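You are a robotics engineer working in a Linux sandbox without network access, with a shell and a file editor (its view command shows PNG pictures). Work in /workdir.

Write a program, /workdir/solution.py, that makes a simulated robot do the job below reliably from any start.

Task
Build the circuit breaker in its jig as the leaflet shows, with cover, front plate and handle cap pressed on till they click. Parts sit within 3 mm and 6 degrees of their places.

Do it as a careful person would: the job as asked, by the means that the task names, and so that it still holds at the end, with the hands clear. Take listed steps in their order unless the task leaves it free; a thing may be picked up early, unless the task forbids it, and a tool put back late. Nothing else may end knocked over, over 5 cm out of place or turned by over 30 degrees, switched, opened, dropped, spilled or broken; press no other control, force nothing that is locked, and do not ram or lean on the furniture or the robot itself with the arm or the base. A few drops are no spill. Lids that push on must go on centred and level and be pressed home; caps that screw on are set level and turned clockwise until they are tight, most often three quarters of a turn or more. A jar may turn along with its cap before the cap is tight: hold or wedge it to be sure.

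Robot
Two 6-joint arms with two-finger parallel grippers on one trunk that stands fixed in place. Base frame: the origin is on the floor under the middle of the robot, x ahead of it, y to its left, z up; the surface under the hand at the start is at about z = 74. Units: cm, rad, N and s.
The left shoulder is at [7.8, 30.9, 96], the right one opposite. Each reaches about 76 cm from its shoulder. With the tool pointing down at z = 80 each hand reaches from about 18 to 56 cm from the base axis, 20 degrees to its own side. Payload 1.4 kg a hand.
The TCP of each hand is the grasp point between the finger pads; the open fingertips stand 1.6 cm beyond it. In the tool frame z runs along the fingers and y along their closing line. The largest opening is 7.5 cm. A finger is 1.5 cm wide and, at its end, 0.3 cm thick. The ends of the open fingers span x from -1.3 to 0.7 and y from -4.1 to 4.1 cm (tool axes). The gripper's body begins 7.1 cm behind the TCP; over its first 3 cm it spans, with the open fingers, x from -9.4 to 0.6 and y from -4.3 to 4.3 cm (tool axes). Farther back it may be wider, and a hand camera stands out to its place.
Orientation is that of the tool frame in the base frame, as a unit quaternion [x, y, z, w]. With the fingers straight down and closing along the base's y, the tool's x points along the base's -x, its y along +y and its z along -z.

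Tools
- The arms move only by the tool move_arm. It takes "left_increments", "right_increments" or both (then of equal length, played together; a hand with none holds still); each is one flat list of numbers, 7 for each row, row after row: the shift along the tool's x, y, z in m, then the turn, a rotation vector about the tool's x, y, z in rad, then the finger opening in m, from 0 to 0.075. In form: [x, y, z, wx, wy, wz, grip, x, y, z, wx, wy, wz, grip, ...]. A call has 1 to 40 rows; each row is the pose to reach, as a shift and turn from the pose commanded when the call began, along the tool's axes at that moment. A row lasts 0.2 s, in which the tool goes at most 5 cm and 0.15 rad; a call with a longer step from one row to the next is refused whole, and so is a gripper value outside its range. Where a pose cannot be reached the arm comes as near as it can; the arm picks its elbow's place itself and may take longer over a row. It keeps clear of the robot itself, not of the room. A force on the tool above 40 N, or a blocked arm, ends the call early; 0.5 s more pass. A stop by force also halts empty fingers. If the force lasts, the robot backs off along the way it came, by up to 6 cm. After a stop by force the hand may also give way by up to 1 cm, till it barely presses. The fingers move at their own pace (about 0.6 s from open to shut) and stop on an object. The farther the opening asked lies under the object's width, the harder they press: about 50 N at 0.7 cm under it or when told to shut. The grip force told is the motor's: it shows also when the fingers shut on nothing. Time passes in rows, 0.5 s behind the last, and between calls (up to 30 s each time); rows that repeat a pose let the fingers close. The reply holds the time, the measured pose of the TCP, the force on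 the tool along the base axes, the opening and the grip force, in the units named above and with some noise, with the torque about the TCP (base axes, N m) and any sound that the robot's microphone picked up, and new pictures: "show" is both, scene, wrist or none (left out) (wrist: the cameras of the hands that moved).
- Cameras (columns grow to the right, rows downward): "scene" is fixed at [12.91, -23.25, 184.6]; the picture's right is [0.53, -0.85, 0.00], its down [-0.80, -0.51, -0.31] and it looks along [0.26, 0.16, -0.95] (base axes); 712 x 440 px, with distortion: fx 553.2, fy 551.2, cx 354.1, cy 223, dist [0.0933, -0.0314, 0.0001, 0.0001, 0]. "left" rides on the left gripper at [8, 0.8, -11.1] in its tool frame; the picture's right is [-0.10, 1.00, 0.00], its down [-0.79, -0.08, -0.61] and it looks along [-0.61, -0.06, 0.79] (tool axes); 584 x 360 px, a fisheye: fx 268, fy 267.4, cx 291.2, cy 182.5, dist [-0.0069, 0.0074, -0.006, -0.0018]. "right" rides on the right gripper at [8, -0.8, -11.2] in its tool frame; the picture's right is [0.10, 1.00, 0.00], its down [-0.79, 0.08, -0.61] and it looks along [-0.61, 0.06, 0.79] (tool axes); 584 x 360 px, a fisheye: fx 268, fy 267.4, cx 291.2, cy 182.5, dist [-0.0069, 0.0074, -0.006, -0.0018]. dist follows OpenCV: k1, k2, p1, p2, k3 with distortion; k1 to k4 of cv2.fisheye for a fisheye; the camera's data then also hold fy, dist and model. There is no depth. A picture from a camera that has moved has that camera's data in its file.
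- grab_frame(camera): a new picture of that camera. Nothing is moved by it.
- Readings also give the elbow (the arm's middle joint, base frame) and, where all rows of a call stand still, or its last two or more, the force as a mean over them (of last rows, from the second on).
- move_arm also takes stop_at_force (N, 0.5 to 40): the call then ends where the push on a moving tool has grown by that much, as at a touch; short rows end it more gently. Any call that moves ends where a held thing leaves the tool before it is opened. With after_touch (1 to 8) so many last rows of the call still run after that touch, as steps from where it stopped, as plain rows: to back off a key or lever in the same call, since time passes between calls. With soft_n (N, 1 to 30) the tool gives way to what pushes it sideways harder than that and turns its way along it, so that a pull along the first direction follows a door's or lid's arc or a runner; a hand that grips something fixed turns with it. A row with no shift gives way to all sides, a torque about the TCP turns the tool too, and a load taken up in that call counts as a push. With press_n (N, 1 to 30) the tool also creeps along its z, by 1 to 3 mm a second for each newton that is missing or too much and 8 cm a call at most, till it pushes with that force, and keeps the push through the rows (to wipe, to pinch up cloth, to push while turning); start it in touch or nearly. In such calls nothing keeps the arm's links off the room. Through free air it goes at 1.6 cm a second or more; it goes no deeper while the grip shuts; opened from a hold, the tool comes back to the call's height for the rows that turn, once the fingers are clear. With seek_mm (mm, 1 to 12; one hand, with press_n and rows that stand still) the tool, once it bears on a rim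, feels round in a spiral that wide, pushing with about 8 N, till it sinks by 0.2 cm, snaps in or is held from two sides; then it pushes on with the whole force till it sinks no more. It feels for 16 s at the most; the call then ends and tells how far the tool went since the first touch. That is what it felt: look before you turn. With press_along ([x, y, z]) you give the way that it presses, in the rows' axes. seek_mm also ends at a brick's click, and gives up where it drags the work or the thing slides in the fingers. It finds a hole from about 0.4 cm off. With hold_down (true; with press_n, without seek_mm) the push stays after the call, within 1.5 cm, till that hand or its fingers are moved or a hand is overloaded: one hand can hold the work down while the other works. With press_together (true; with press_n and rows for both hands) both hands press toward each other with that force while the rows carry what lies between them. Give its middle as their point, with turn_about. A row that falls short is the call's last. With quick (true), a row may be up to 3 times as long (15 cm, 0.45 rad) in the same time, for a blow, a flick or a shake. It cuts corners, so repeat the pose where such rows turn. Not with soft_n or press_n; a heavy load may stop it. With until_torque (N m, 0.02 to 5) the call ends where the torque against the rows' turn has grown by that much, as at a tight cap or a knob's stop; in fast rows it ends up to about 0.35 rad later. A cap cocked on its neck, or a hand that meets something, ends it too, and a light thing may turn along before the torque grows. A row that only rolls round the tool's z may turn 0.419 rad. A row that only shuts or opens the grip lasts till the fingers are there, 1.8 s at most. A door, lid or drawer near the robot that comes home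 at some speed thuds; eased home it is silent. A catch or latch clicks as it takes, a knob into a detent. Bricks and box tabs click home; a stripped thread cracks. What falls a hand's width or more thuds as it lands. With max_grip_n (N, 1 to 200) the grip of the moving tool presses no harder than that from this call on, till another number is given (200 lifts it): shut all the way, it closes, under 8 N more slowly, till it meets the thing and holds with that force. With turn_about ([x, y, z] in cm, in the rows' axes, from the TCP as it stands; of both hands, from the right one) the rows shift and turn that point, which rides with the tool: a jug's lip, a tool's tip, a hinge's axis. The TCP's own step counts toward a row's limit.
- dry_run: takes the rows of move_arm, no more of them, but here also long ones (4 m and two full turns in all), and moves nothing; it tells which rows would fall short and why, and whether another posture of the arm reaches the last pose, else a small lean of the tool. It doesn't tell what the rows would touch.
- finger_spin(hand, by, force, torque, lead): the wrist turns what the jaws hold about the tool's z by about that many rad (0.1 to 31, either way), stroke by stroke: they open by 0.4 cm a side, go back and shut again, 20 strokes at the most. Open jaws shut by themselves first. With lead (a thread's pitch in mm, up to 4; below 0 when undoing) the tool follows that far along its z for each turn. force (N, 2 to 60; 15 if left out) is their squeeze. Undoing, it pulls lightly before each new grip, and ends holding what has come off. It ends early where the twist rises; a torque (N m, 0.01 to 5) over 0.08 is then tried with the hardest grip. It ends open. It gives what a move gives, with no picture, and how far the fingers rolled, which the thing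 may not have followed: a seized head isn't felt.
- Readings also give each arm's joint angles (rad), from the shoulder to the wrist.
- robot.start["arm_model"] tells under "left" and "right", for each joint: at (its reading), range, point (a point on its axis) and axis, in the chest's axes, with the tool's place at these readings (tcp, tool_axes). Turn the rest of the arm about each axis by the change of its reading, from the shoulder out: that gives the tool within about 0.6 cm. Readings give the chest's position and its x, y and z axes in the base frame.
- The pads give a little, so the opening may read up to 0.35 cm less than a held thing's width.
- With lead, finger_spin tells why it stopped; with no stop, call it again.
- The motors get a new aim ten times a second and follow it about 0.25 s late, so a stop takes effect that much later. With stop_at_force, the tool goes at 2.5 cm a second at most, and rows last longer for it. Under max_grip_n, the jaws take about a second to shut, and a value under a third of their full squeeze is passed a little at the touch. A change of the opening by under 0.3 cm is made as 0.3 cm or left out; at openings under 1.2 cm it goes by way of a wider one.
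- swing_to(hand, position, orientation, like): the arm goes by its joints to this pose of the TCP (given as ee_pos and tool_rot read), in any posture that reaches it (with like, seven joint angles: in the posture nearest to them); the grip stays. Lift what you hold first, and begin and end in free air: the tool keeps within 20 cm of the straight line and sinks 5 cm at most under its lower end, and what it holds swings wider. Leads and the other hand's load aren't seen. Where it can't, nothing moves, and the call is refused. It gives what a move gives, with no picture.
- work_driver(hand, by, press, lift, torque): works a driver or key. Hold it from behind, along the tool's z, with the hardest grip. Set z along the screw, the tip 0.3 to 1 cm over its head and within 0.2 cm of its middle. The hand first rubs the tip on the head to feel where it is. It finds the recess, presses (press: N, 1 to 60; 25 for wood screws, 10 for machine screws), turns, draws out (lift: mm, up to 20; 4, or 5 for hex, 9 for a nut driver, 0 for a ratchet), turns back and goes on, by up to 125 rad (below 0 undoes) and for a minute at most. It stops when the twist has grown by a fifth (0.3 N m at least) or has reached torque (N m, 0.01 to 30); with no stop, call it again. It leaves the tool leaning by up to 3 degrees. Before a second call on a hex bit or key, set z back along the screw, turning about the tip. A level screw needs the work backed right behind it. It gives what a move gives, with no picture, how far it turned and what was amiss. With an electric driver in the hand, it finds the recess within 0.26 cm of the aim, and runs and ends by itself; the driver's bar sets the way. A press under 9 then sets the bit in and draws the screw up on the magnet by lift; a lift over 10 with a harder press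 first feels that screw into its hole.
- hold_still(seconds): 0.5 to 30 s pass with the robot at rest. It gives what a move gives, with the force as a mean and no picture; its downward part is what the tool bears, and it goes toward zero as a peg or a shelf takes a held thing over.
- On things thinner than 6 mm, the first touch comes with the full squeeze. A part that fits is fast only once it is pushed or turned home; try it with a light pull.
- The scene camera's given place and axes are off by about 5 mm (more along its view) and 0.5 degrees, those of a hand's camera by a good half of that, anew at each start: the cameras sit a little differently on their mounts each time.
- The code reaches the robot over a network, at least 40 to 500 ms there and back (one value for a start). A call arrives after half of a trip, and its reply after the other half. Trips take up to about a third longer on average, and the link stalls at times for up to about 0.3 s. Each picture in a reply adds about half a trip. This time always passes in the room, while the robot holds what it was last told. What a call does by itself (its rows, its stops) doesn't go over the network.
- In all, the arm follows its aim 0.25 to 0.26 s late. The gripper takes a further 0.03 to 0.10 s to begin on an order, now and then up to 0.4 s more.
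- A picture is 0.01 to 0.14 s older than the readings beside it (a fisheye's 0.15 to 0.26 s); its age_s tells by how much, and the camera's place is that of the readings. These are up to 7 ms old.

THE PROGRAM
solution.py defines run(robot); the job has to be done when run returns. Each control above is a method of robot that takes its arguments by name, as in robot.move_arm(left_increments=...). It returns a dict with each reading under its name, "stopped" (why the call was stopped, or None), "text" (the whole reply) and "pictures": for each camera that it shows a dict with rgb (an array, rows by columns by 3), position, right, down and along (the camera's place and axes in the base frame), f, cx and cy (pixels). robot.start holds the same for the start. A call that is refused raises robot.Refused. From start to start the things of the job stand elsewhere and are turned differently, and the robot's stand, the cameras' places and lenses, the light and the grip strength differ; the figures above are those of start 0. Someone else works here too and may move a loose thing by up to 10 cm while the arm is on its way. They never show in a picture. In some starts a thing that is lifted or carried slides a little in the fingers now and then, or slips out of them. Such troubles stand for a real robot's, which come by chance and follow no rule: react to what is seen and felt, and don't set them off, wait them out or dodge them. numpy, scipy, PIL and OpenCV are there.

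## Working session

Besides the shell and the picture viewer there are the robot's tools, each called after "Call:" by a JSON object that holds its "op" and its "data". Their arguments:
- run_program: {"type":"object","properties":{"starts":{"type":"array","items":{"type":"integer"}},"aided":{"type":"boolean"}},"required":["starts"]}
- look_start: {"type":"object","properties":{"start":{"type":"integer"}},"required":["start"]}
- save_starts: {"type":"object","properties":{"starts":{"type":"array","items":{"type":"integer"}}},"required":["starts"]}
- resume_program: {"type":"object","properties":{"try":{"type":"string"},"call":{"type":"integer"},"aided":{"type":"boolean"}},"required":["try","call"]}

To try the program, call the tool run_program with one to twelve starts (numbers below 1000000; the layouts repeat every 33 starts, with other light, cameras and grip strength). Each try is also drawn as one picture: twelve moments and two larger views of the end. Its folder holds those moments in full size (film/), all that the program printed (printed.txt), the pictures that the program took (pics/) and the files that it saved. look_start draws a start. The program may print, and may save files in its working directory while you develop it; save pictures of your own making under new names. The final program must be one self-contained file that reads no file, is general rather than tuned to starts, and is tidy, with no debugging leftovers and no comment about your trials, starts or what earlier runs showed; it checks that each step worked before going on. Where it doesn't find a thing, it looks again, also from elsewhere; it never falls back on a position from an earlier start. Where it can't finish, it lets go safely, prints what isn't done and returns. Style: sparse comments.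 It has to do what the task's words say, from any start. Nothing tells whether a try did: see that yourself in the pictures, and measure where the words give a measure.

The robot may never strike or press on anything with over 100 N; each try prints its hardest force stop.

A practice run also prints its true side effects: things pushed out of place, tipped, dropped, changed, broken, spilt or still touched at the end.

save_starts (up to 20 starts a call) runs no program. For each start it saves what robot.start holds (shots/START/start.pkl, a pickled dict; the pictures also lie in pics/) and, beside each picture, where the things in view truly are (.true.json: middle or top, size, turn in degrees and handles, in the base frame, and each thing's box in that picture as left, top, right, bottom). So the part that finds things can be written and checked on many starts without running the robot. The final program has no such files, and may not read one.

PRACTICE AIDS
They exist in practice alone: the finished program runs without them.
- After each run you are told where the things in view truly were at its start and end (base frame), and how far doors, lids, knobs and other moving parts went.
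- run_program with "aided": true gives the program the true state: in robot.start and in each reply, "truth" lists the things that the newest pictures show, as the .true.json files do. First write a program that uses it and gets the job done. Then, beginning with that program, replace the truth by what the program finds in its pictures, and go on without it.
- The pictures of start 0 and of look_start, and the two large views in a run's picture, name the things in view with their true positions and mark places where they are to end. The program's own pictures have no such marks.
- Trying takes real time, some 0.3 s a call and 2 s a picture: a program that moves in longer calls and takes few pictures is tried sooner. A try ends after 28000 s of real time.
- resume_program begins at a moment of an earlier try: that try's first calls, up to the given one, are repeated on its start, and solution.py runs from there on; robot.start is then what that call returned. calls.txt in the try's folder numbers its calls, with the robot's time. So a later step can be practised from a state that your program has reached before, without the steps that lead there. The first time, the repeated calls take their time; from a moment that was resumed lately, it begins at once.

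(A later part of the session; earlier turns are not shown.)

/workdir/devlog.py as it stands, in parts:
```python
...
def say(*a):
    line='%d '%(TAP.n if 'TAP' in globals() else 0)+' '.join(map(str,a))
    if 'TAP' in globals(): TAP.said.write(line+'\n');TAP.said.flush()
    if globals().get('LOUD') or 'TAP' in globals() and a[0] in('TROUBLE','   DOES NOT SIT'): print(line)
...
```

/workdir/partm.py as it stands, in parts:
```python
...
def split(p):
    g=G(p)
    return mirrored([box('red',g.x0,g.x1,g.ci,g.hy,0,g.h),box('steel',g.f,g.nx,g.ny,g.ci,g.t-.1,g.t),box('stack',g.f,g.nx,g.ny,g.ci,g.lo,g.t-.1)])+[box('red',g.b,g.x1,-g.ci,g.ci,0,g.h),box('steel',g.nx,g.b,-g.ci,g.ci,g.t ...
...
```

View /workdir/v/a.png

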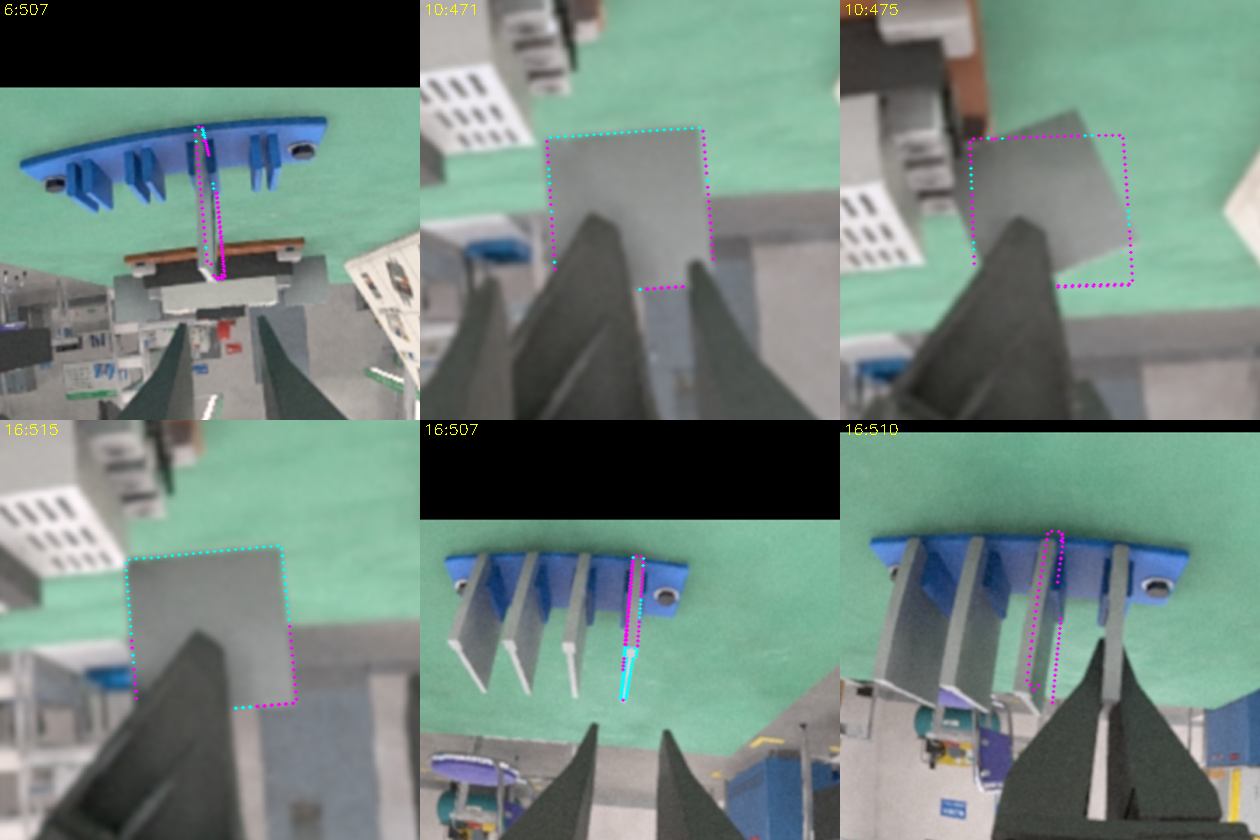

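```bash
cd /workdir && cat > brief.py <<'E'
import sys,re
run,s,a,b=map(int,sys.argv[1:5]);out=[];last=None
f=lambda x:'('+' '.join('%g'%round(float(v),2) for v in x.split())+')'
for l in open('runs/%03d_start%d/say.txt'%(run,s)):
    n=int(l.split()[0])
    if not a<=n<=b or 'MARK' in l: continue
    v=re.findall(r'\[([^\]]*)\]',l);w=l.split()
    if w[1]=='peck': last=(v[0],float(v[2].split()[2]));continue
    if w[1]=='aim':
        p=[float(x)+float(y) for x,y in zip(last[0].split(),v[0].split()+[0])];t='%.2f,%.2f,%.2f~%s'%(*p,w[-3][1:3] if w[-3][0]=='0' else 'ok')
    elif w[1] in('jig','host'): t='%s%s/%s%s'%(w[1][0].upper(),w[2][1:],w[3],f(v[0]))
    elif w[1] in('still','rehearsed'): continue
    else: t='\n'*(l[len(w[0])+1]!=' ' or w[1]=='DOES')+'%d '%n+re.sub(r'\[([^\]\']*)\]',lambda m:f(m[1]),' '.join(w[1:]))
    out.append(t)
print(' | '.join(out).replace(' | \n','\n'))
E
python3 brief.py 21 21 420 700 | cut -c1-1100
```

```text
420 grip 0.41 of 0.28 | 421 held 0.37 (-0.04 0.01 0.04) (-0.02 -0 0.01) bias 0.14 | J.55/12(-0.03 -0.11 -0.03) | J.77/524(0.21 -0.33 -0.06) | 426 side 0.89 (-0.3 0 -0) (0 -0.5 0) | 0.20,-0.01,1.97~.0 | J.61/27(-0 -1.46 0.26) | J.71/524(0.21 -0.32 -0.04) | 429 side 0.49 (0.1 0 0.5) (0 0.5 0) | 0.74,0.41,2.69~.0 | 0.45,0.29,2.66~.0 | 0.39,0.33,2.69~.0 | J.47/31(-0 -0.81 0.12) | J.71/525(0.22 -0.32 -0.03) | 434 side 0.54 (0.05 0 0.15) (0 0 0)
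434 TROUBLE the phase barrier sits badly in the fingers
434 phase barrier (10.03 -1.7 1.31) phas (40 25) Ry45/45=6.4 | J.61/14(-0.03 -0.07 -0.01) | J.74/521(0.19 -0.35 -0.06) | 441 side 0.88 (-0.16 0 -0.65) (0 0.5 0) | -0.07,-0.01,-0.02~.9 | 443 end (-0.11 -0.08 -0.04) | J.80/442(0.22 -0.31 -0.03) | 447 side sits 0.26 (0.05 0 -0.05) (0 1.5 0) | J.73/130(0.1 -0.02 -0.1) | 451 sits 0.61 | 451 off (0.25 0.08 -0.13) (-0.32 1.01 -0.69) misfit 2.9
451 phase barrier (10.03 1.7 1.31) phas (48 25) Ly40/40=5.8 | 455 sight 0.26+0.63 (-0.08 -0.67 0.32) -0.8 | 456 at (0.03 0.02 0.06) (0.03 0.09 -0.21) (-0.6 0.6 1.5) | 457 grip 0.41 of 0.28 | 458 held 0.75 (-0.1 -0.03 -0.03) (0.06 -0 -0.15) bias 0.18 | J.70/17(-0.06 -0.14 -0.05) | J.83/329(0.03 0.2 -0.01) | 465 side 0.58 (-0.1 0 0) (0 0 0) | 0.33,-0.41,2.76~.0 | J.00/0(-0 0 -0) | J.83/336(0.04 0.18 0) | 468 side -0.00 (0.01 0 1.52) (0 10 0) | -0.03,-0.05,2.00~.0 | 0.31,-0.18,2.60~.0 | -0.10,-0.03,2.30~.0 | J.00/0(-0 0 -0) | J.84/352(0.03 0.17 0.01) | 473 side -0.11 (-1.68 0 1.29) (0 -7.5 0) | 0.19,-0.08,2.41~.0 | 0.01,-0.15,2.48~.0 | -0.22,-0.03,2.46~.0 | J.00/0(-0 0 -0) | J.83/346(0.06 0.17 -0.01) | 478 side -0.06 (-1.51 0 1.23) (0 -11 0) | 0.00,-0.01,2.55~.0 | -0.38,-0.08,2.59~.0 | -0.43,-0.10,2.54~.0 | J.00/0(-0 0 -0) | J.83/352(0.07 0.16 -0.01) | 483 side -0.06 (-1.68 0 1.18) (0 -12 0) | -0.40,0.00,2.56~.0 | -0.09,-0.04,2.65~.0 | -0.53,0.10,2.28~.0 | J.00/0(-0 0 -0) | J.84/350(0.07 0.13 -0.01) | 488 side -0.08 (-1.73 0 1.17) (0 -12 0) | -0.11,-0.03,2.71~.0 | -0.22,-0.03,2.71~.0 | 
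505 TROUBLE the phase barrier does not go in
505 phase barrier (10.03 1.7 1.31) phas (48 25) Ly40/40=5.8 | J.84/17(-0.11 -0.1 -0.08) | J.85/336(0.05 0.22 0.02) | 513 side 0.65 (-0.05 0 0) (0 0.5 0) | 0.37,-0.39,2.40~.0 | J.00/0(-0 0 -0) | J.83/335(0.06 0.2 0.02) | 516 side 0.01 (0.16 0 -0.14) (0 -3 0) | 0.11,-0.14,2.21~.0 | 0.19,-0.12,2.32~.0 | 0.03,-0.03,2.16~.0 | J.00/0(-0 0 -0) | J.85/355(0.08 0.16 -0.01) | 521 side -0.10 (0.16 0 -1.5) (0 1.5 0) | 0.05,-0.06,2.16~.0 | 0.04,-0.09,2.20~.0 | 0.11,-0.06,2.22~.0 | J.00/0(-0 0 -0) | J.84/353(0.07 0.17 -0.03) | 526 side -0.10 (0.22 0 -1.49) (0 -4.5 0) | 0.17,-0.06,2.37~.0 | 0.06,-0.06,2.28~.0 | 0.08,-0.02,2.27~.0 | J.00/0(-0 0 -0) | J.85/359(0.08 0.15 -0.01) | 531 side -0.13 (0.19 0 -1.49) (0 -3.5 0) | 0.01,-0.04,2.26~.0 | -0.04,0.01,2.22~.0 | 0.17,0.11,2.32~.0 | J.00/0(-0 0 -0) | J.84/359(0.09 0.12 0.01) | 536 side -0.02 (-1.46 0 1.24) (0 -11 0) | -0.08,0.03,2.24~.0 | 0.05,0.03,2.21~.0 | 0.28,-0.03,2.15~.0 | J.00/0(-0 0 -0) | J.85/357(0.1 0.11 -0.04) | 541 side -0.04 (0.1 0 -1.5) (0 0 0) | 0.04,0.06,2.24~.0 | -0.18,-0.03,2.18~.0 | 0.12,0.04,2.29~.0 | J.00/0(-0 0 -0) | J.85/355(0.0
553 TROUBLE the phase barrier does not go in
553 phase barrier (10.03 1.7 1.31) phas (48 25) Ly40/40=5.8 | J.73/24(-0.11 -0.11 -0.1) | J.84/331(0.04 0.22 -0.01) | 559 side 0.66 (0 0 -0.15) (0 -0.5 0) | 0.20,-0.20,2.24~.0 | J.00/0(-0 0 -0) | J.83/347(0.04 0.19 0.01) | 562 side -0.05 (0.12 0 -1.5) (0 1 0) | 0.08,-0.19,2.18~.0 | 0.06,-0.09,2.03~.0 | 0.10,-0.05,2.14~.0 | J.00/0(-0 0 -0) | J.83/331(0.03 0.19 -0.01) | 567 side -0.12 (0.11 0 -1.5) (0 1.5 0) | 0.15,-0.09,2.14~.0 | 0.14,-0.05,2.07~.0 | 0.08,-0.04,2.04~.0 | J.00/0(-0 0 -0) | J.84/344(0.07 0.17 -0.01) | 572 side -0.08 (0.13 0 -1.45) (0 -1 0) | 0.44,-0.04,2.12~.0 | 0.03,-0.07,2.06~.0 | -0.02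,-0.10,1.92~.0 | J.00/0(-0 0 -0) | J.84/358(0.07 0.1 0.01) | 577 side -0.02 (0.19 0 -1.5) (0 -1.5 0) | -0.06,-0.02,1.96~.0 | 0.40,-0.04,2.08~.0 | 0.09,-0.05,2.03~.0 | J.00/0(-0 0 -0) | J.85/356(0.07 0.07 0.01) | 582 side -0.12 (0.14 0 -1.5) (0 -1.5 0) | 0.10,-0.02,1.99~.0 | 0.57,-0.08,2.06~.0 | -0.05,-0.04,2.03~.0 | J.00/0(-0 0 -0) | J.83/357(0.06 0.12 0.01) | 587 side -0.14 (0.23 0 -1.5) (0 -1 0) | 0.05,0.07,2.09~.0 | 0.46,-0.09,2.12~.0 | 0.39,0.01,2.00~.0 | J.00/0(-0 0 -0) | J.83/357(
599 TROUBLE the phase barrier does not go in
599 phase barrier (10.03 1.7 1.31) phas (48 25) Ly40/40=5.8 | J.96/25(-0.08 -0.09 -0.11) | J.85/337(0.05 0.24 0.03) | 605 side 0.66 (-0 0 -0.05) (0 3 0) | 0.19,-0.29,2.33~.0 | J.00/0(-0 0 -0) | J.84/335(0.05 0.24 0.02) | 608 side -0.03 (0.14 0 -1.44) (0 -3.5 0) | 0.15,-0.06,2.10~.0 | 0.14,-0.10,2.08~.0 | 0.07,-0.03,1.96~.0 | J.00/0(-0 0 -0) | J.82/332(0.06 0.19 0) | 613 side -0.04 (0.27 0 -1.48) (0 -4.5 0) | 0.44,-0.07,2.03~.0 | 0.26,-0.07,1.97~.0 | 0.01,-0.06,2.00~.0 | J.00/0(-0 0 -0) | J.83/332(0.05 0.19 0) | 618 side -0.07 (0.23 0 -1.5) (0 -1 0) | 0.47,-0.04,1.93~.0 | 0.08,-0.07,2.05~.0 | 0.23,0.06,1.77~.0 | J.00/0(-0 0 -0) | J.85/358(0.1 0.12 -0.02) | 624 side 0.01 (0.22 0 -1.49) (0 -4.5 0) | -0.04,-0.03,2.00~.0 | 0.54,-0.07,1.93~.0 | -0.07,-0.03,1.99~.0 | J.00/0(-0 0 -0) | J.84/359(0.09 0.1 0.01) | 629 side -0.12 (0.22 0 -1.48) (0 -6.5 0) | 0.59,-0.03,2.02~.0 | 0.50,-0.11,2.10~.0 | 0.59,0.04,2.09~.0 | J.00/0(-0 0 -0) | J.85/359(0.07 0.12 -0) | 634 side -0.12 (0.1 0 -1.5) (0 2 0) | 0.52,0.00,2.06~.0 | 0.52,0.05,2.12~.0 | -0.07,-0.03,1.93~.0 | J.00/0(-0 0 -0) | J.85/358(0.07 0.13 
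646 TROUBLE the phase barrier does not go in
646 phase barrier (10.03 1.7 1.31) phas (48 25) Ly40/40=5.8 | J.79/13(-0.2 -0.06 -0.11) | J.84/334(0.05 0.21 0.03) | 652 side 0.65 (0 0 -0.05) (0 -1.5 0) | 0.07,-0.02,-0.14~.9 | 654 end (-0.13 -0.08 -0.25) | J.83/388(0.02 0.16 0.11) | 659 side sits 0.83 (-0.06 0 -0.15) (0 3.5 0)
659 phase barrier (-10.03 1.7 1.31) phas (43 25) Ly10/10=0.7 | 663 sight 0.45+0.74 (-0.03 -0.24 0.11) -0.1 | 664 at (-0.03 0.07 0.13) (-0.26 -0.28 0.16) (-0.2 0.7 0.7) | 665 grip 0.31 of 0.28 | 666 held 0.47 (0.26 -0.01 -0.01) (0.02 0.01 -0) bias 0.08 | J.74/625(0.16 -0.02 -0.06) | J.85/426(-0.03 -0.17 -0.15) | 671 side 0.61 (-0.1 0 0.15) (0 -1 0) | 0.03,0.06,0.03~.9 | 673 end (0.18 0.04 -0.03) | J.81/357(-0.04 -0.18 -0.17) | 677 side sits 0.14 (0.05 0 0.05) (0 2 0) | J.67/608(0.14 0.03 0.01) | 681 sits 0.62 | 681 off (0.07 0.08 0) (1.19 1.84 -0.19) misfit 6.1
681 phase barrier (-10.03 -1.7 1.31) phas (45 25) Ly20/20=1.2 | 684 sight 0.24+0.71 (-0.07 -0.28 0.09) -0.0 | 685 at (0.07 0.11 -0.02) (-0.28 -0.54 0.37) (0.2 0 1) | 686 grip 0.17 of 0.28 | 687 held 0.40 (0 -0.01 -0.02) (-0.01 0.01 -0.04) bias 0.17 | J.72/582(0.11 0.02 -0.04) | J.80/330(-0.04 -0.08 -0.13) | 692 side 0.74 (0.15 0 0.05) (0 -0.5 0) | -0.00,0.02,0.02~.9 | 694 end (0.11 0.04 -0.03) | J.85/292(-0.05 -0.11 -0.17) | 698 side sits 0.36 (0.01 0 0.2) (0 2 0)
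```

```bash
cd /workdir && python3 brief.py 21 8 440 520 | cut -c1-900
```

```text
J.82/373(0.44 0.22 0.11) | 441 side 0.68 (-0.45 0 -0.2) (0 0 0) | 0.25,-0.27,2.22~.0 | J.00/0(0 0 -0) | J.81/392(0.44 0.21 0.15) | 444 side 0.52 (0.3 0 -1.49) (0 -2 0) | -0.01,0.01,-0.66~.0 | 0.01,0.02,-0.67~.0 | -0.01,0.11,-0.67~.0 | J.00/27(-0 1.24 0.21) | J.82/370(0.41 0.23 0.08) | 452 side 0.00 (0 0 0) (0 0 0) | 0.53,-0.35,0.44~.0 | 0.60,-0.38,0.45~.0 | 0.59,-0.48,0.32~.0 | J.96/22(-0 0.16 0.02) | J.72/366(0.44 0.27 0.06) | 460 side 0.51 (-0.01 0 -1.15) (0 3 0) | 0.15,-0.16,-0.54~.0 | 0.12,-0.15,-0.55~.0 | 0.15,-0.14,-0.53~.3 | J.96/22(-0 0.37 0.05) | J.74/379(0.46 0.27 0.07) | 468 side 0.00 (0 0 0) (0 0 0) | 0.21,-0.16,-0.53~.6 | 470 end (0.2 0.21 -0.49) | J.80/381(0.48 0.24 0.07) | 474 side sits 0.70 (0.44 0 -1.35) (0 0.5 0) | J.60/154(0.14 0.19 -0.13) | 478 sits 0.13
480 DOES NOT SIT | 483 pressed 8 (2.1 -0.8 4.4) False | J.77/359(0.44 0.28 0.11) | 488 side sits 0.72 (0.54 0 -1.37) (0 2.5 0) | J.58/150(0.19 0.16 -0.13) | 492 sits 0.14
494 DOES NOT SIT | 497 pressed 8 (-1.1 0.6 4.2) False | J.77/360(0.41 0.22 0.1) | 502 side sits 0.65 (0.55 0 -1.37) (0 2 0) | J.59/151(0.15 0.18 -0.11) | 506 sits 0.12 | 509 at (-0.17 -0.02 -0.09) (0.15 -0.1 0.07) (3.2 -2.5 1.7) | 510 grip 0.00 of 0.28
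511 phase barrier (-10.03 1.7 1.31) phas (41 29) Ly0/0=0.6 | 514 sight 0.48+0.77 (-0.05 0.05 0.16) -1.0 | 515 at (0.05 -0.03 0.05) (0.14 0.05 0.09) (0.2 0.6 2.1) | 516 grip 0.28 of 0.28 | 517 held 0.42 (-0.03 -0.03 -0.02) (-0.01 0 -0.04) bias 0.15 | J.76/558(0.15 0.01 0.01)
```

```bash
cd /workdir && wc -l src/*.py
```

```text
   110 src/a_base.py
   124 src/b_shape.py
   147 src/c_parts.py
   189 src/d_view.py
    80 src/e_chain.py
   186 src/f_arm.py
    81 src/g_relief.py
   166 src/h_world.py
   254 src/i_find.py
   318 src/j_plan.py
   339 src/k_close.py
   332 src/l_work.py
  2326 total
```

```bash
cd /workdir && cat src/l_work.py
```

```text
# ---------------------------------------------------------------- taking and putting down

def stand_off(world, plan):
    arm, tool, relief = plan.arm, plan.thing.place @ plan.grasp, world.relief()
    arm.grip = plan.opening
    top = shifted(tool, EZ * (relief.headroom(arm, tool) + 0.7))
    for back in (3, 1.5, 0):
        way = np.array([shifted(top, -tool[:3, 2] * s) for s in np.linspace(0, back, 4)])
        if arm.room(way).min() > 0 and relief.air(arm, way).min() > 0.5:
            break
    return way[-1]


def grab(world, plan):
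    arm, thing = plan.arm, plan.thing
    tool, high = thing.place @ plan.grasp, np.inf
    for allowed in (0.3, 0.35, 0.5, 0.6):
        arm.stroke(tool, world.relief().headroom(arm, tool))
        off = untwist(inv(tool) @ arm.tool)
        say('   at', off[:3], np.degrees(off[3:]), arm.force)
        before, high = high, arm.tool[2, 3] - tool[2, 3]
        down = high < max(0.7, before - 0.25) and norm(arm.learn(0.7, 0.7)) < allowed
        if down or high > max(0.7, before - 0.25):
            break
    if not down:
        raise Trouble('the fingers do not get down round the %s' % thing.kind.name, thing.middle)
    if plan.grasps is PINCHES:
        arm.lower(shifted(tool, -EZ), 1)
    arm.set_grip(0)
    say('   grip %.2f of %.2f' % (arm.opening, plan.width))
    if not max(plan.width - 0.4, plan.width / 3) < arm.opening < plan.span + 0.3:
        arm.release(plan.opening)
        raise Trouble('the fingers missed the %s' % thing.kind.name, thing.middle)
    world.things.remove(thing)
    arm.held = Held(world, arm, thing, inv(plan.shut @ twist(untwist(inv(tool) @ arm.tool) * (1, 0, 1, 0, 1, 0))))


def fetch(world, plan, wary):
    arm, thing = plan.arm, plan.thing
    near = stand_off(world, plan)
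    world.travel(arm, shifted(near, EZ * 2), plan.opening)
    arm.rehearse(near)
    view = arm.picture()
    confirm(world, view, thing)
    if wary and intruder(world, view, (thing.place @ plan.grasp)[:3, 3], 7, thing):
        raise Trouble('something stands next to the %s' % thing.kind.name, thing.middle)
    grab(world, plan)


def hand_over(world, plan):
    """Each hand comes in from its own side; the one that gives keeps still till the other has hold."""
    giver, onward, taker = plan.arm, plan.onward, plan.onward.arm
    offered, away = plan.goal @ inv(giver.held.place), EY * 8 * np.sign(giver.chain.base[1])
    waiting = shifted(plan.goal @ onward.grasp, EZ * 6 - away)
    world.travel(giver, shifted(offered, away))
    world.drive(taker, waiting, onward.opening)
    giver.slide(offered)
    onward.thing = Thing(BARRIER, giver.tool @ giver.held.place)
    world.things.append(onward.thing)
    try:
        near = stand_off(world, onward)
        taker.slide(near)
        taker.rehearse(near)
        grab(world, onward)
    except Trouble as trouble:
        world.things.remove(onward.thing)
        taker.slide(shifted(taker.tool, EZ * 3))
        taker.slide(waiting)
        raise Trouble(str(trouble))
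    giver.release(giver.opening + 1.6)
    giver.slide(giver.tool @ pose(EZ * -5), 1.5)
    giver.slide(shifted(giver.tool, away))


def let_go(world, arm, place, host=None):
    """Opens the fingers as wide as there is room for and takes the hand up. Gives the part and the pose that it was let go at."""
    held, relief = arm.held, world.relief()
    arm.relax()
    tool = arm.tool
    least = np.clip(relief.gap(tool, held.width + 0.4), 0.05, 0.35) - 0.05
    spreads = list(itertools.takewhile(lambda s: relief.gap(tool, held.width + s + 0.4) > least, np.arange(0.3, 2, 0.2)))
    world.things.append(Thing(held.kind, place, host, True))
    arm.release(held.width + max(spreads + [0.6]))
    arm.slide(shifted(arm.tool, EZ * (world.relief().headroom(arm, arm.tool) + 1)), 1.2)
    return world.things[-1], tool


def put_down(world, arm, goal, wary):
    held, kind = arm.held, arm.held.kind
    tool = goal @ inv(held.place)
    near = shifted(tool, EZ * (world.relief().headroom(arm, tool) + 2.5))
    world.travel(arm, shifted(near, EZ * 2))
    arm.rehearse(near)
    view = arm.picture()
    held.slid(world, view)
    middle = apply(goal, kind.shape.centre)
    if wary and intruder(world, view, middle, kind.shape.radius + 3):
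        raise Trouble('the spot for the %s is not free' % kind.name, middle)
    tool = goal @ inv(held.place)
    if arm.room(tool) < -0.1 or world.relief().gap(tool, held.width) < -0.3:
        tool = shifted(near, -EZ * (apply(near @ held.place, kind.shape.points)[:, 2].min() - TABLE))
    arm.stroke(shifted(tool, -EZ * 0.6), near[2, 3] - tool[2, 3] - 1)
    place, rest = arm.tool @ held.place, kind.rests[rest_of(kind, goal)]
    say('   down', (place - goal)[:3, 3], arm.force)
    if arm.tool[2, 3] > tool[2, 3] + 0.7:
        raise Trouble('the spot for the %s is not free' % kind.name, middle)
    level = turn(EZ, heading(place @ inv(rest))) @ rest
    let_go(world, arm, shifted(level, (apply(place, kind.balance) - apply(level, kind.balance)) * (1, 1, 0) + EZ * TABLE))


def set_aside(world, arm):
    """Puts what the hand holds on a free spot of the table."""
    kind, relief = arm.held.kind, world.relief()
    rest = kind.rests[rest_of(kind, arm.tool @ arm.held.place)]
    goals = np.array([shifted(turn(EZ, a), spot) @ pose(-apply(rest, kind.shape.centre) * (1, 1, 0)) @ rest
                      for spot in free_spots(world, kind, relief) for a in range(0, 360, 15)])
    tools = goals @ inv(arm.held.place)
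    cost = strain(arm, tools, 4) + np.linalg.norm(tools[:, :3, 3] - arm.tool[:3, 3], axis=1) / 30 + DICE.random(len(tools))
    put_down(world, arm, goals[np.argmin(cost + 9 * np.maximum(0.2 - relief.gap(tools, arm.opening + 1.5), 0))], False)


# ---------------------------------------------------------------- fitting a part in

class Doubt:
    """How far a part may truly be from where it is believed to be, narrowed down by where it comes to rest."""

    SPOTS = np.array(list(itertools.product(np.arange(-0.48, 0.5, 0.04), repeat=2)))

    def __init__(self, sight, vague):
        self.errors = (DICE.standard_t(4, (3000, 3)) * 0.05 + DICE.standard_t(3, (3000, 1)) * 0.1 * sight) * vague
        self.short, self.weights = 0.4 * DICE.random(3000) ** 4, np.ones(3000)

    def passing(self, xy, play, blur):
        off = np.abs(xy[..., None, :] + self.errors[:, :2])
        return 0.9 / (1 + np.exp(np.minimum((off - play) / blur, 30))).prod(-1)

    def aim(self, gates):
        return self.SPOTS[np.argmax(self.passing(self.SPOTS, gates[:, 1:].min(0), 0.03) @ self.weights)]

    def through(self, rest, gates, lowest, highest):
        """Takes in where the part came to rest; gives the chance that it has passed these guides."""
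        z, free, held_up = rest[2] + self.errors[:, 2], 1, 0.003
        for level, *play in gates:
            passes = self.passing(rest[:2], play, 0.02)
            held_up, free = held_up + free * (1 - passes) * np.exp(-0.5 * ((z - level) / 0.1) ** 2), free * passes
        down = free * np.exp(-0.5 * ((z - np.clip(z, lowest, highest + self.short)) / 0.1) ** 2)
        self.weights, chance = self.weights * (held_up + down), self.weights @ down
        return chance / self.weights.sum()


def peck(arm, seat, top, levels):
    """Lowers the held part over its seat from level to level, till it is held up. Gives where it has got to."""
    for k, z in enumerate(levels):
        tool = shifted(seat @ inv(arm.held.place), EZ * z)
        if k:
            arm.lower(tool, levels[k - 1] - z)
        else:
            arm.stroke(tool, top - z)
            arm.learn(0.3)
        off = untwist(inv(seat) @ arm.tool @ arm.held.place)
        say('   peck', off[:3], np.degrees(off[3:]), '%.2f' % z, arm.force, arm.clicked)
        if off[2] > z + 0.5:
            break
    return off[:3]


def feel_in(world, plan):
    """Brings the held part down into its seat, a little aside each time that it comes to rest on a rim."""
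    arm, held, kind, relief = plan.arm, plan.arm.held, plan.thing.kind, world.relief()
    seat, doubt, arm.clicked = world.jig.place @ plan.goal, None, False
    top = max(relief.headroom(arm, seat @ inv(held.place)), kind.gates[0, 0] + 0.6)
    near = shifted(seat @ inv(held.place), EZ * (top + 0.3))
    world.travel(arm, shifted(near, EZ * 2))
    arm.rehearse(near)
    for attempt in range(24):
        if attempt % 3 == 1 or not doubt:
            view = arm.picture()
            seen = find_seat(world, view, kind, plan.goal)
            seat = seat @ twist(untwist(inv(seat) @ seen) / 2) if doubt else seen
            side = kind is BARRIER and side_view(world, arm, plan.goal)
            slid = measure_barrier(world, arm, side, plan.goal, seat) if side else held.slid(world, view)
            if slid or not doubt:
                doubt = Doubt(view.tool[:3, :3] @ held.sight @ seen[:3, :3], held.vague)
            tool = world.jig.place @ plan.goal @ inv(held.place)
            drop = max(0.1 - relief.holding(tool, held.width), 0)
            if drop > kind.drop + 0.3 or arm.room(tool) < -0.1:
                raise Trouble('the %s sits badly in the fingers' % kind.name)
            floor = drop - 0.3 if drop > 0.3 else -0.9
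            gates = kind.gates[kind.gates[:, 0] > min(floor + 0.25, kind.gates[0, 0] - 0.01)]
        aim = doubt.aim(gates)
        rest = peck(arm, seat @ pose((*aim, 0)), top, sorted({max(z - 0.9, floor) for z in (*gates[:, 0], 0)}, reverse=True))
        chance = doubt.through(rest + (*aim, 0), gates, -9 if drop else 0, max(drop, 0.3 * kind.clicks))
        say('   aim', aim, 'through %.2f drop %.2f' % (chance, drop))
        if chance > max(0.9 - 0.1 * attempt, 0.5) or arm.clicked and kind.clicks:
            return
    raise Trouble('the %s does not go in' % kind.name)


def push(world, arm, tool, width, forces):
    """Presses with the fingertips on the top of a part, over where they held it."""
    opening, back = arm.grip, arm.tool
    arm.set_grip(width - 1.1)
    arm.stroke(shifted(tool, -EZ * (world.relief().gap(tool, arm.grip) + 0.4)), 2.4)
    arm.press(apply(arm.tool, (0.1, 0, 1.6)), forces)
    arm.slide(back, 1.2)
    arm.set_grip(opening)


def take_back(world, plan, thing, tool):
    """Takes hold again of a part that was let go at that pose. Gives whether that worked."""
    again, seat = copy.copy(plan), thing.local
    thing.local, thing.host = thing.place, None
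    again.thing, again.opening = thing, plan.arm.grip
    again.grasp = again.shut = inv(thing.place) @ tool
    try:
        grab(world, again)
    except Trouble:
        thing.local, thing.host = seat, world.jig
    return plan.arm.held is not None


def insert(world, plan, fussy):
    arm, kind = plan.arm, plan.thing.kind
    feel_in(world, plan)
    if kind.clicks and not arm.clicked:
        arm.press(apply(arm.tool @ arm.held.place, kind.shape.centre), FIRM)
    say('   end', untwist(inv(world.jig.place @ plan.goal) @ arm.tool @ arm.held.place)[:3])
    thing, tool = let_go(world, arm, plan.goal, world.jig)
    for _ in range(2):
        if arm.clicked if kind.clicks else sits(world, arm, thing):
            if kind.clicks: shows_seated(world, [arm.picture()], thing)
            return
        say('   DOES NOT SIT')
        push(world, arm, tool, plan.width, FIRM if kind.clicks else (8,))
    if not (arm.clicked and kind.clicks or sits(world, arm, thing)):
        if fussy and take_back(world, plan, thing, tool):
            raise Trouble('the %s does not sit right' % kind.name)
        world.doubts.append('the %s may not sit right' % kind.name)
    elif kind.clicks and not arm.clicked:
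        world.doubts.append('the %s was not heard to click' % kind.name)


def empty_hands(world):
    for arm in world.arms:
        if arm.held:
            set_aside(world, arm)


def next_move(world, kind, seat):
    things = [t for t in world.all(kind) if t.host is not world.jig]
    if not things:
        look_everywhere(world)
        raise Trouble('no %s is to be seen' % kind.name)
    for thing in things:
        if not thing.sure:
            examine(world, thing)
    return plan_move(world, things, seat)


def carry_out(world, plan, troubles):
    """Does what is left to do of a plan."""
    if not any(arm.held for arm in world.arms):
        fetch(world, plan, troubles < 2)
    if plan.onward and plan.arm.held:
        hand_over(world, plan)
    plan = plan.onward or plan
    if plan.drop is None:
        put_down(world, plan.arm, plan.goal, troubles < 2)
    else:
        insert(world, plan, troubles < 5)
        if plan.thing.kind in ORDER[:ORDER.index(COVER)]:
            check_neighbours(world, plan.arm)


def install(world, kind, seat):
    """Brings a part of this kind to its seat, by way of other spots on the table where need be."""
    troubles, spot, plan = 0, None, None
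    for _ in range(16):
        try:
            if spot is not None:
                look_again(world, spot)
                spot = None
            if world.occupant(kind, seat):
                return
            mark(world, (kind.name, troubles))
            if kind is not BARRIER or not any(arm.held for arm in world.arms):
                plan = None
                empty_hands(world)
                world.solve(1)
                plan = next_move(world, kind, seat)
            say(kind.name, seat[:3, 3], describe(world, plan))
            carry_out(world, plan, troubles)
        except Trouble as trouble:
            say('TROUBLE', trouble)
            troubles, spot = troubles + 1, trouble.spot
            if troubles > 6:
                raise
            if plan:
                plan.shun()
    raise Trouble('the %s cannot be brought to its place' % kind.name)


def clear_away(world):
    for _ in range(4):
        try:
            empty_hands(world)
            for arm in world.arms:
                world.park(arm)
            return
        except Trouble as trouble:
            print('While clearing away:', trouble)


def open_steps(world):
    return [(kind, seat) for kind in ORDER for seat in kind.seats if not world.all(JIG) or not world.occupant(kind, seat)]


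def run(robot):
    world = World(robot)
    try:
        take_stock(world)
        while open_steps(world):
            install(world, *open_steps(world)[0])
    except Trouble as trouble:
        print('Stopped: %s. Not fitted: %s.' % (trouble, ', '.join(kind.name for kind, _ in open_steps(world))))
    clear_away(world)
    if world.doubts:
        print('Not sure: %s.' % '; '.join(world.doubts))
    elif not open_steps(world):
        print('The circuit breaker is built.')
```

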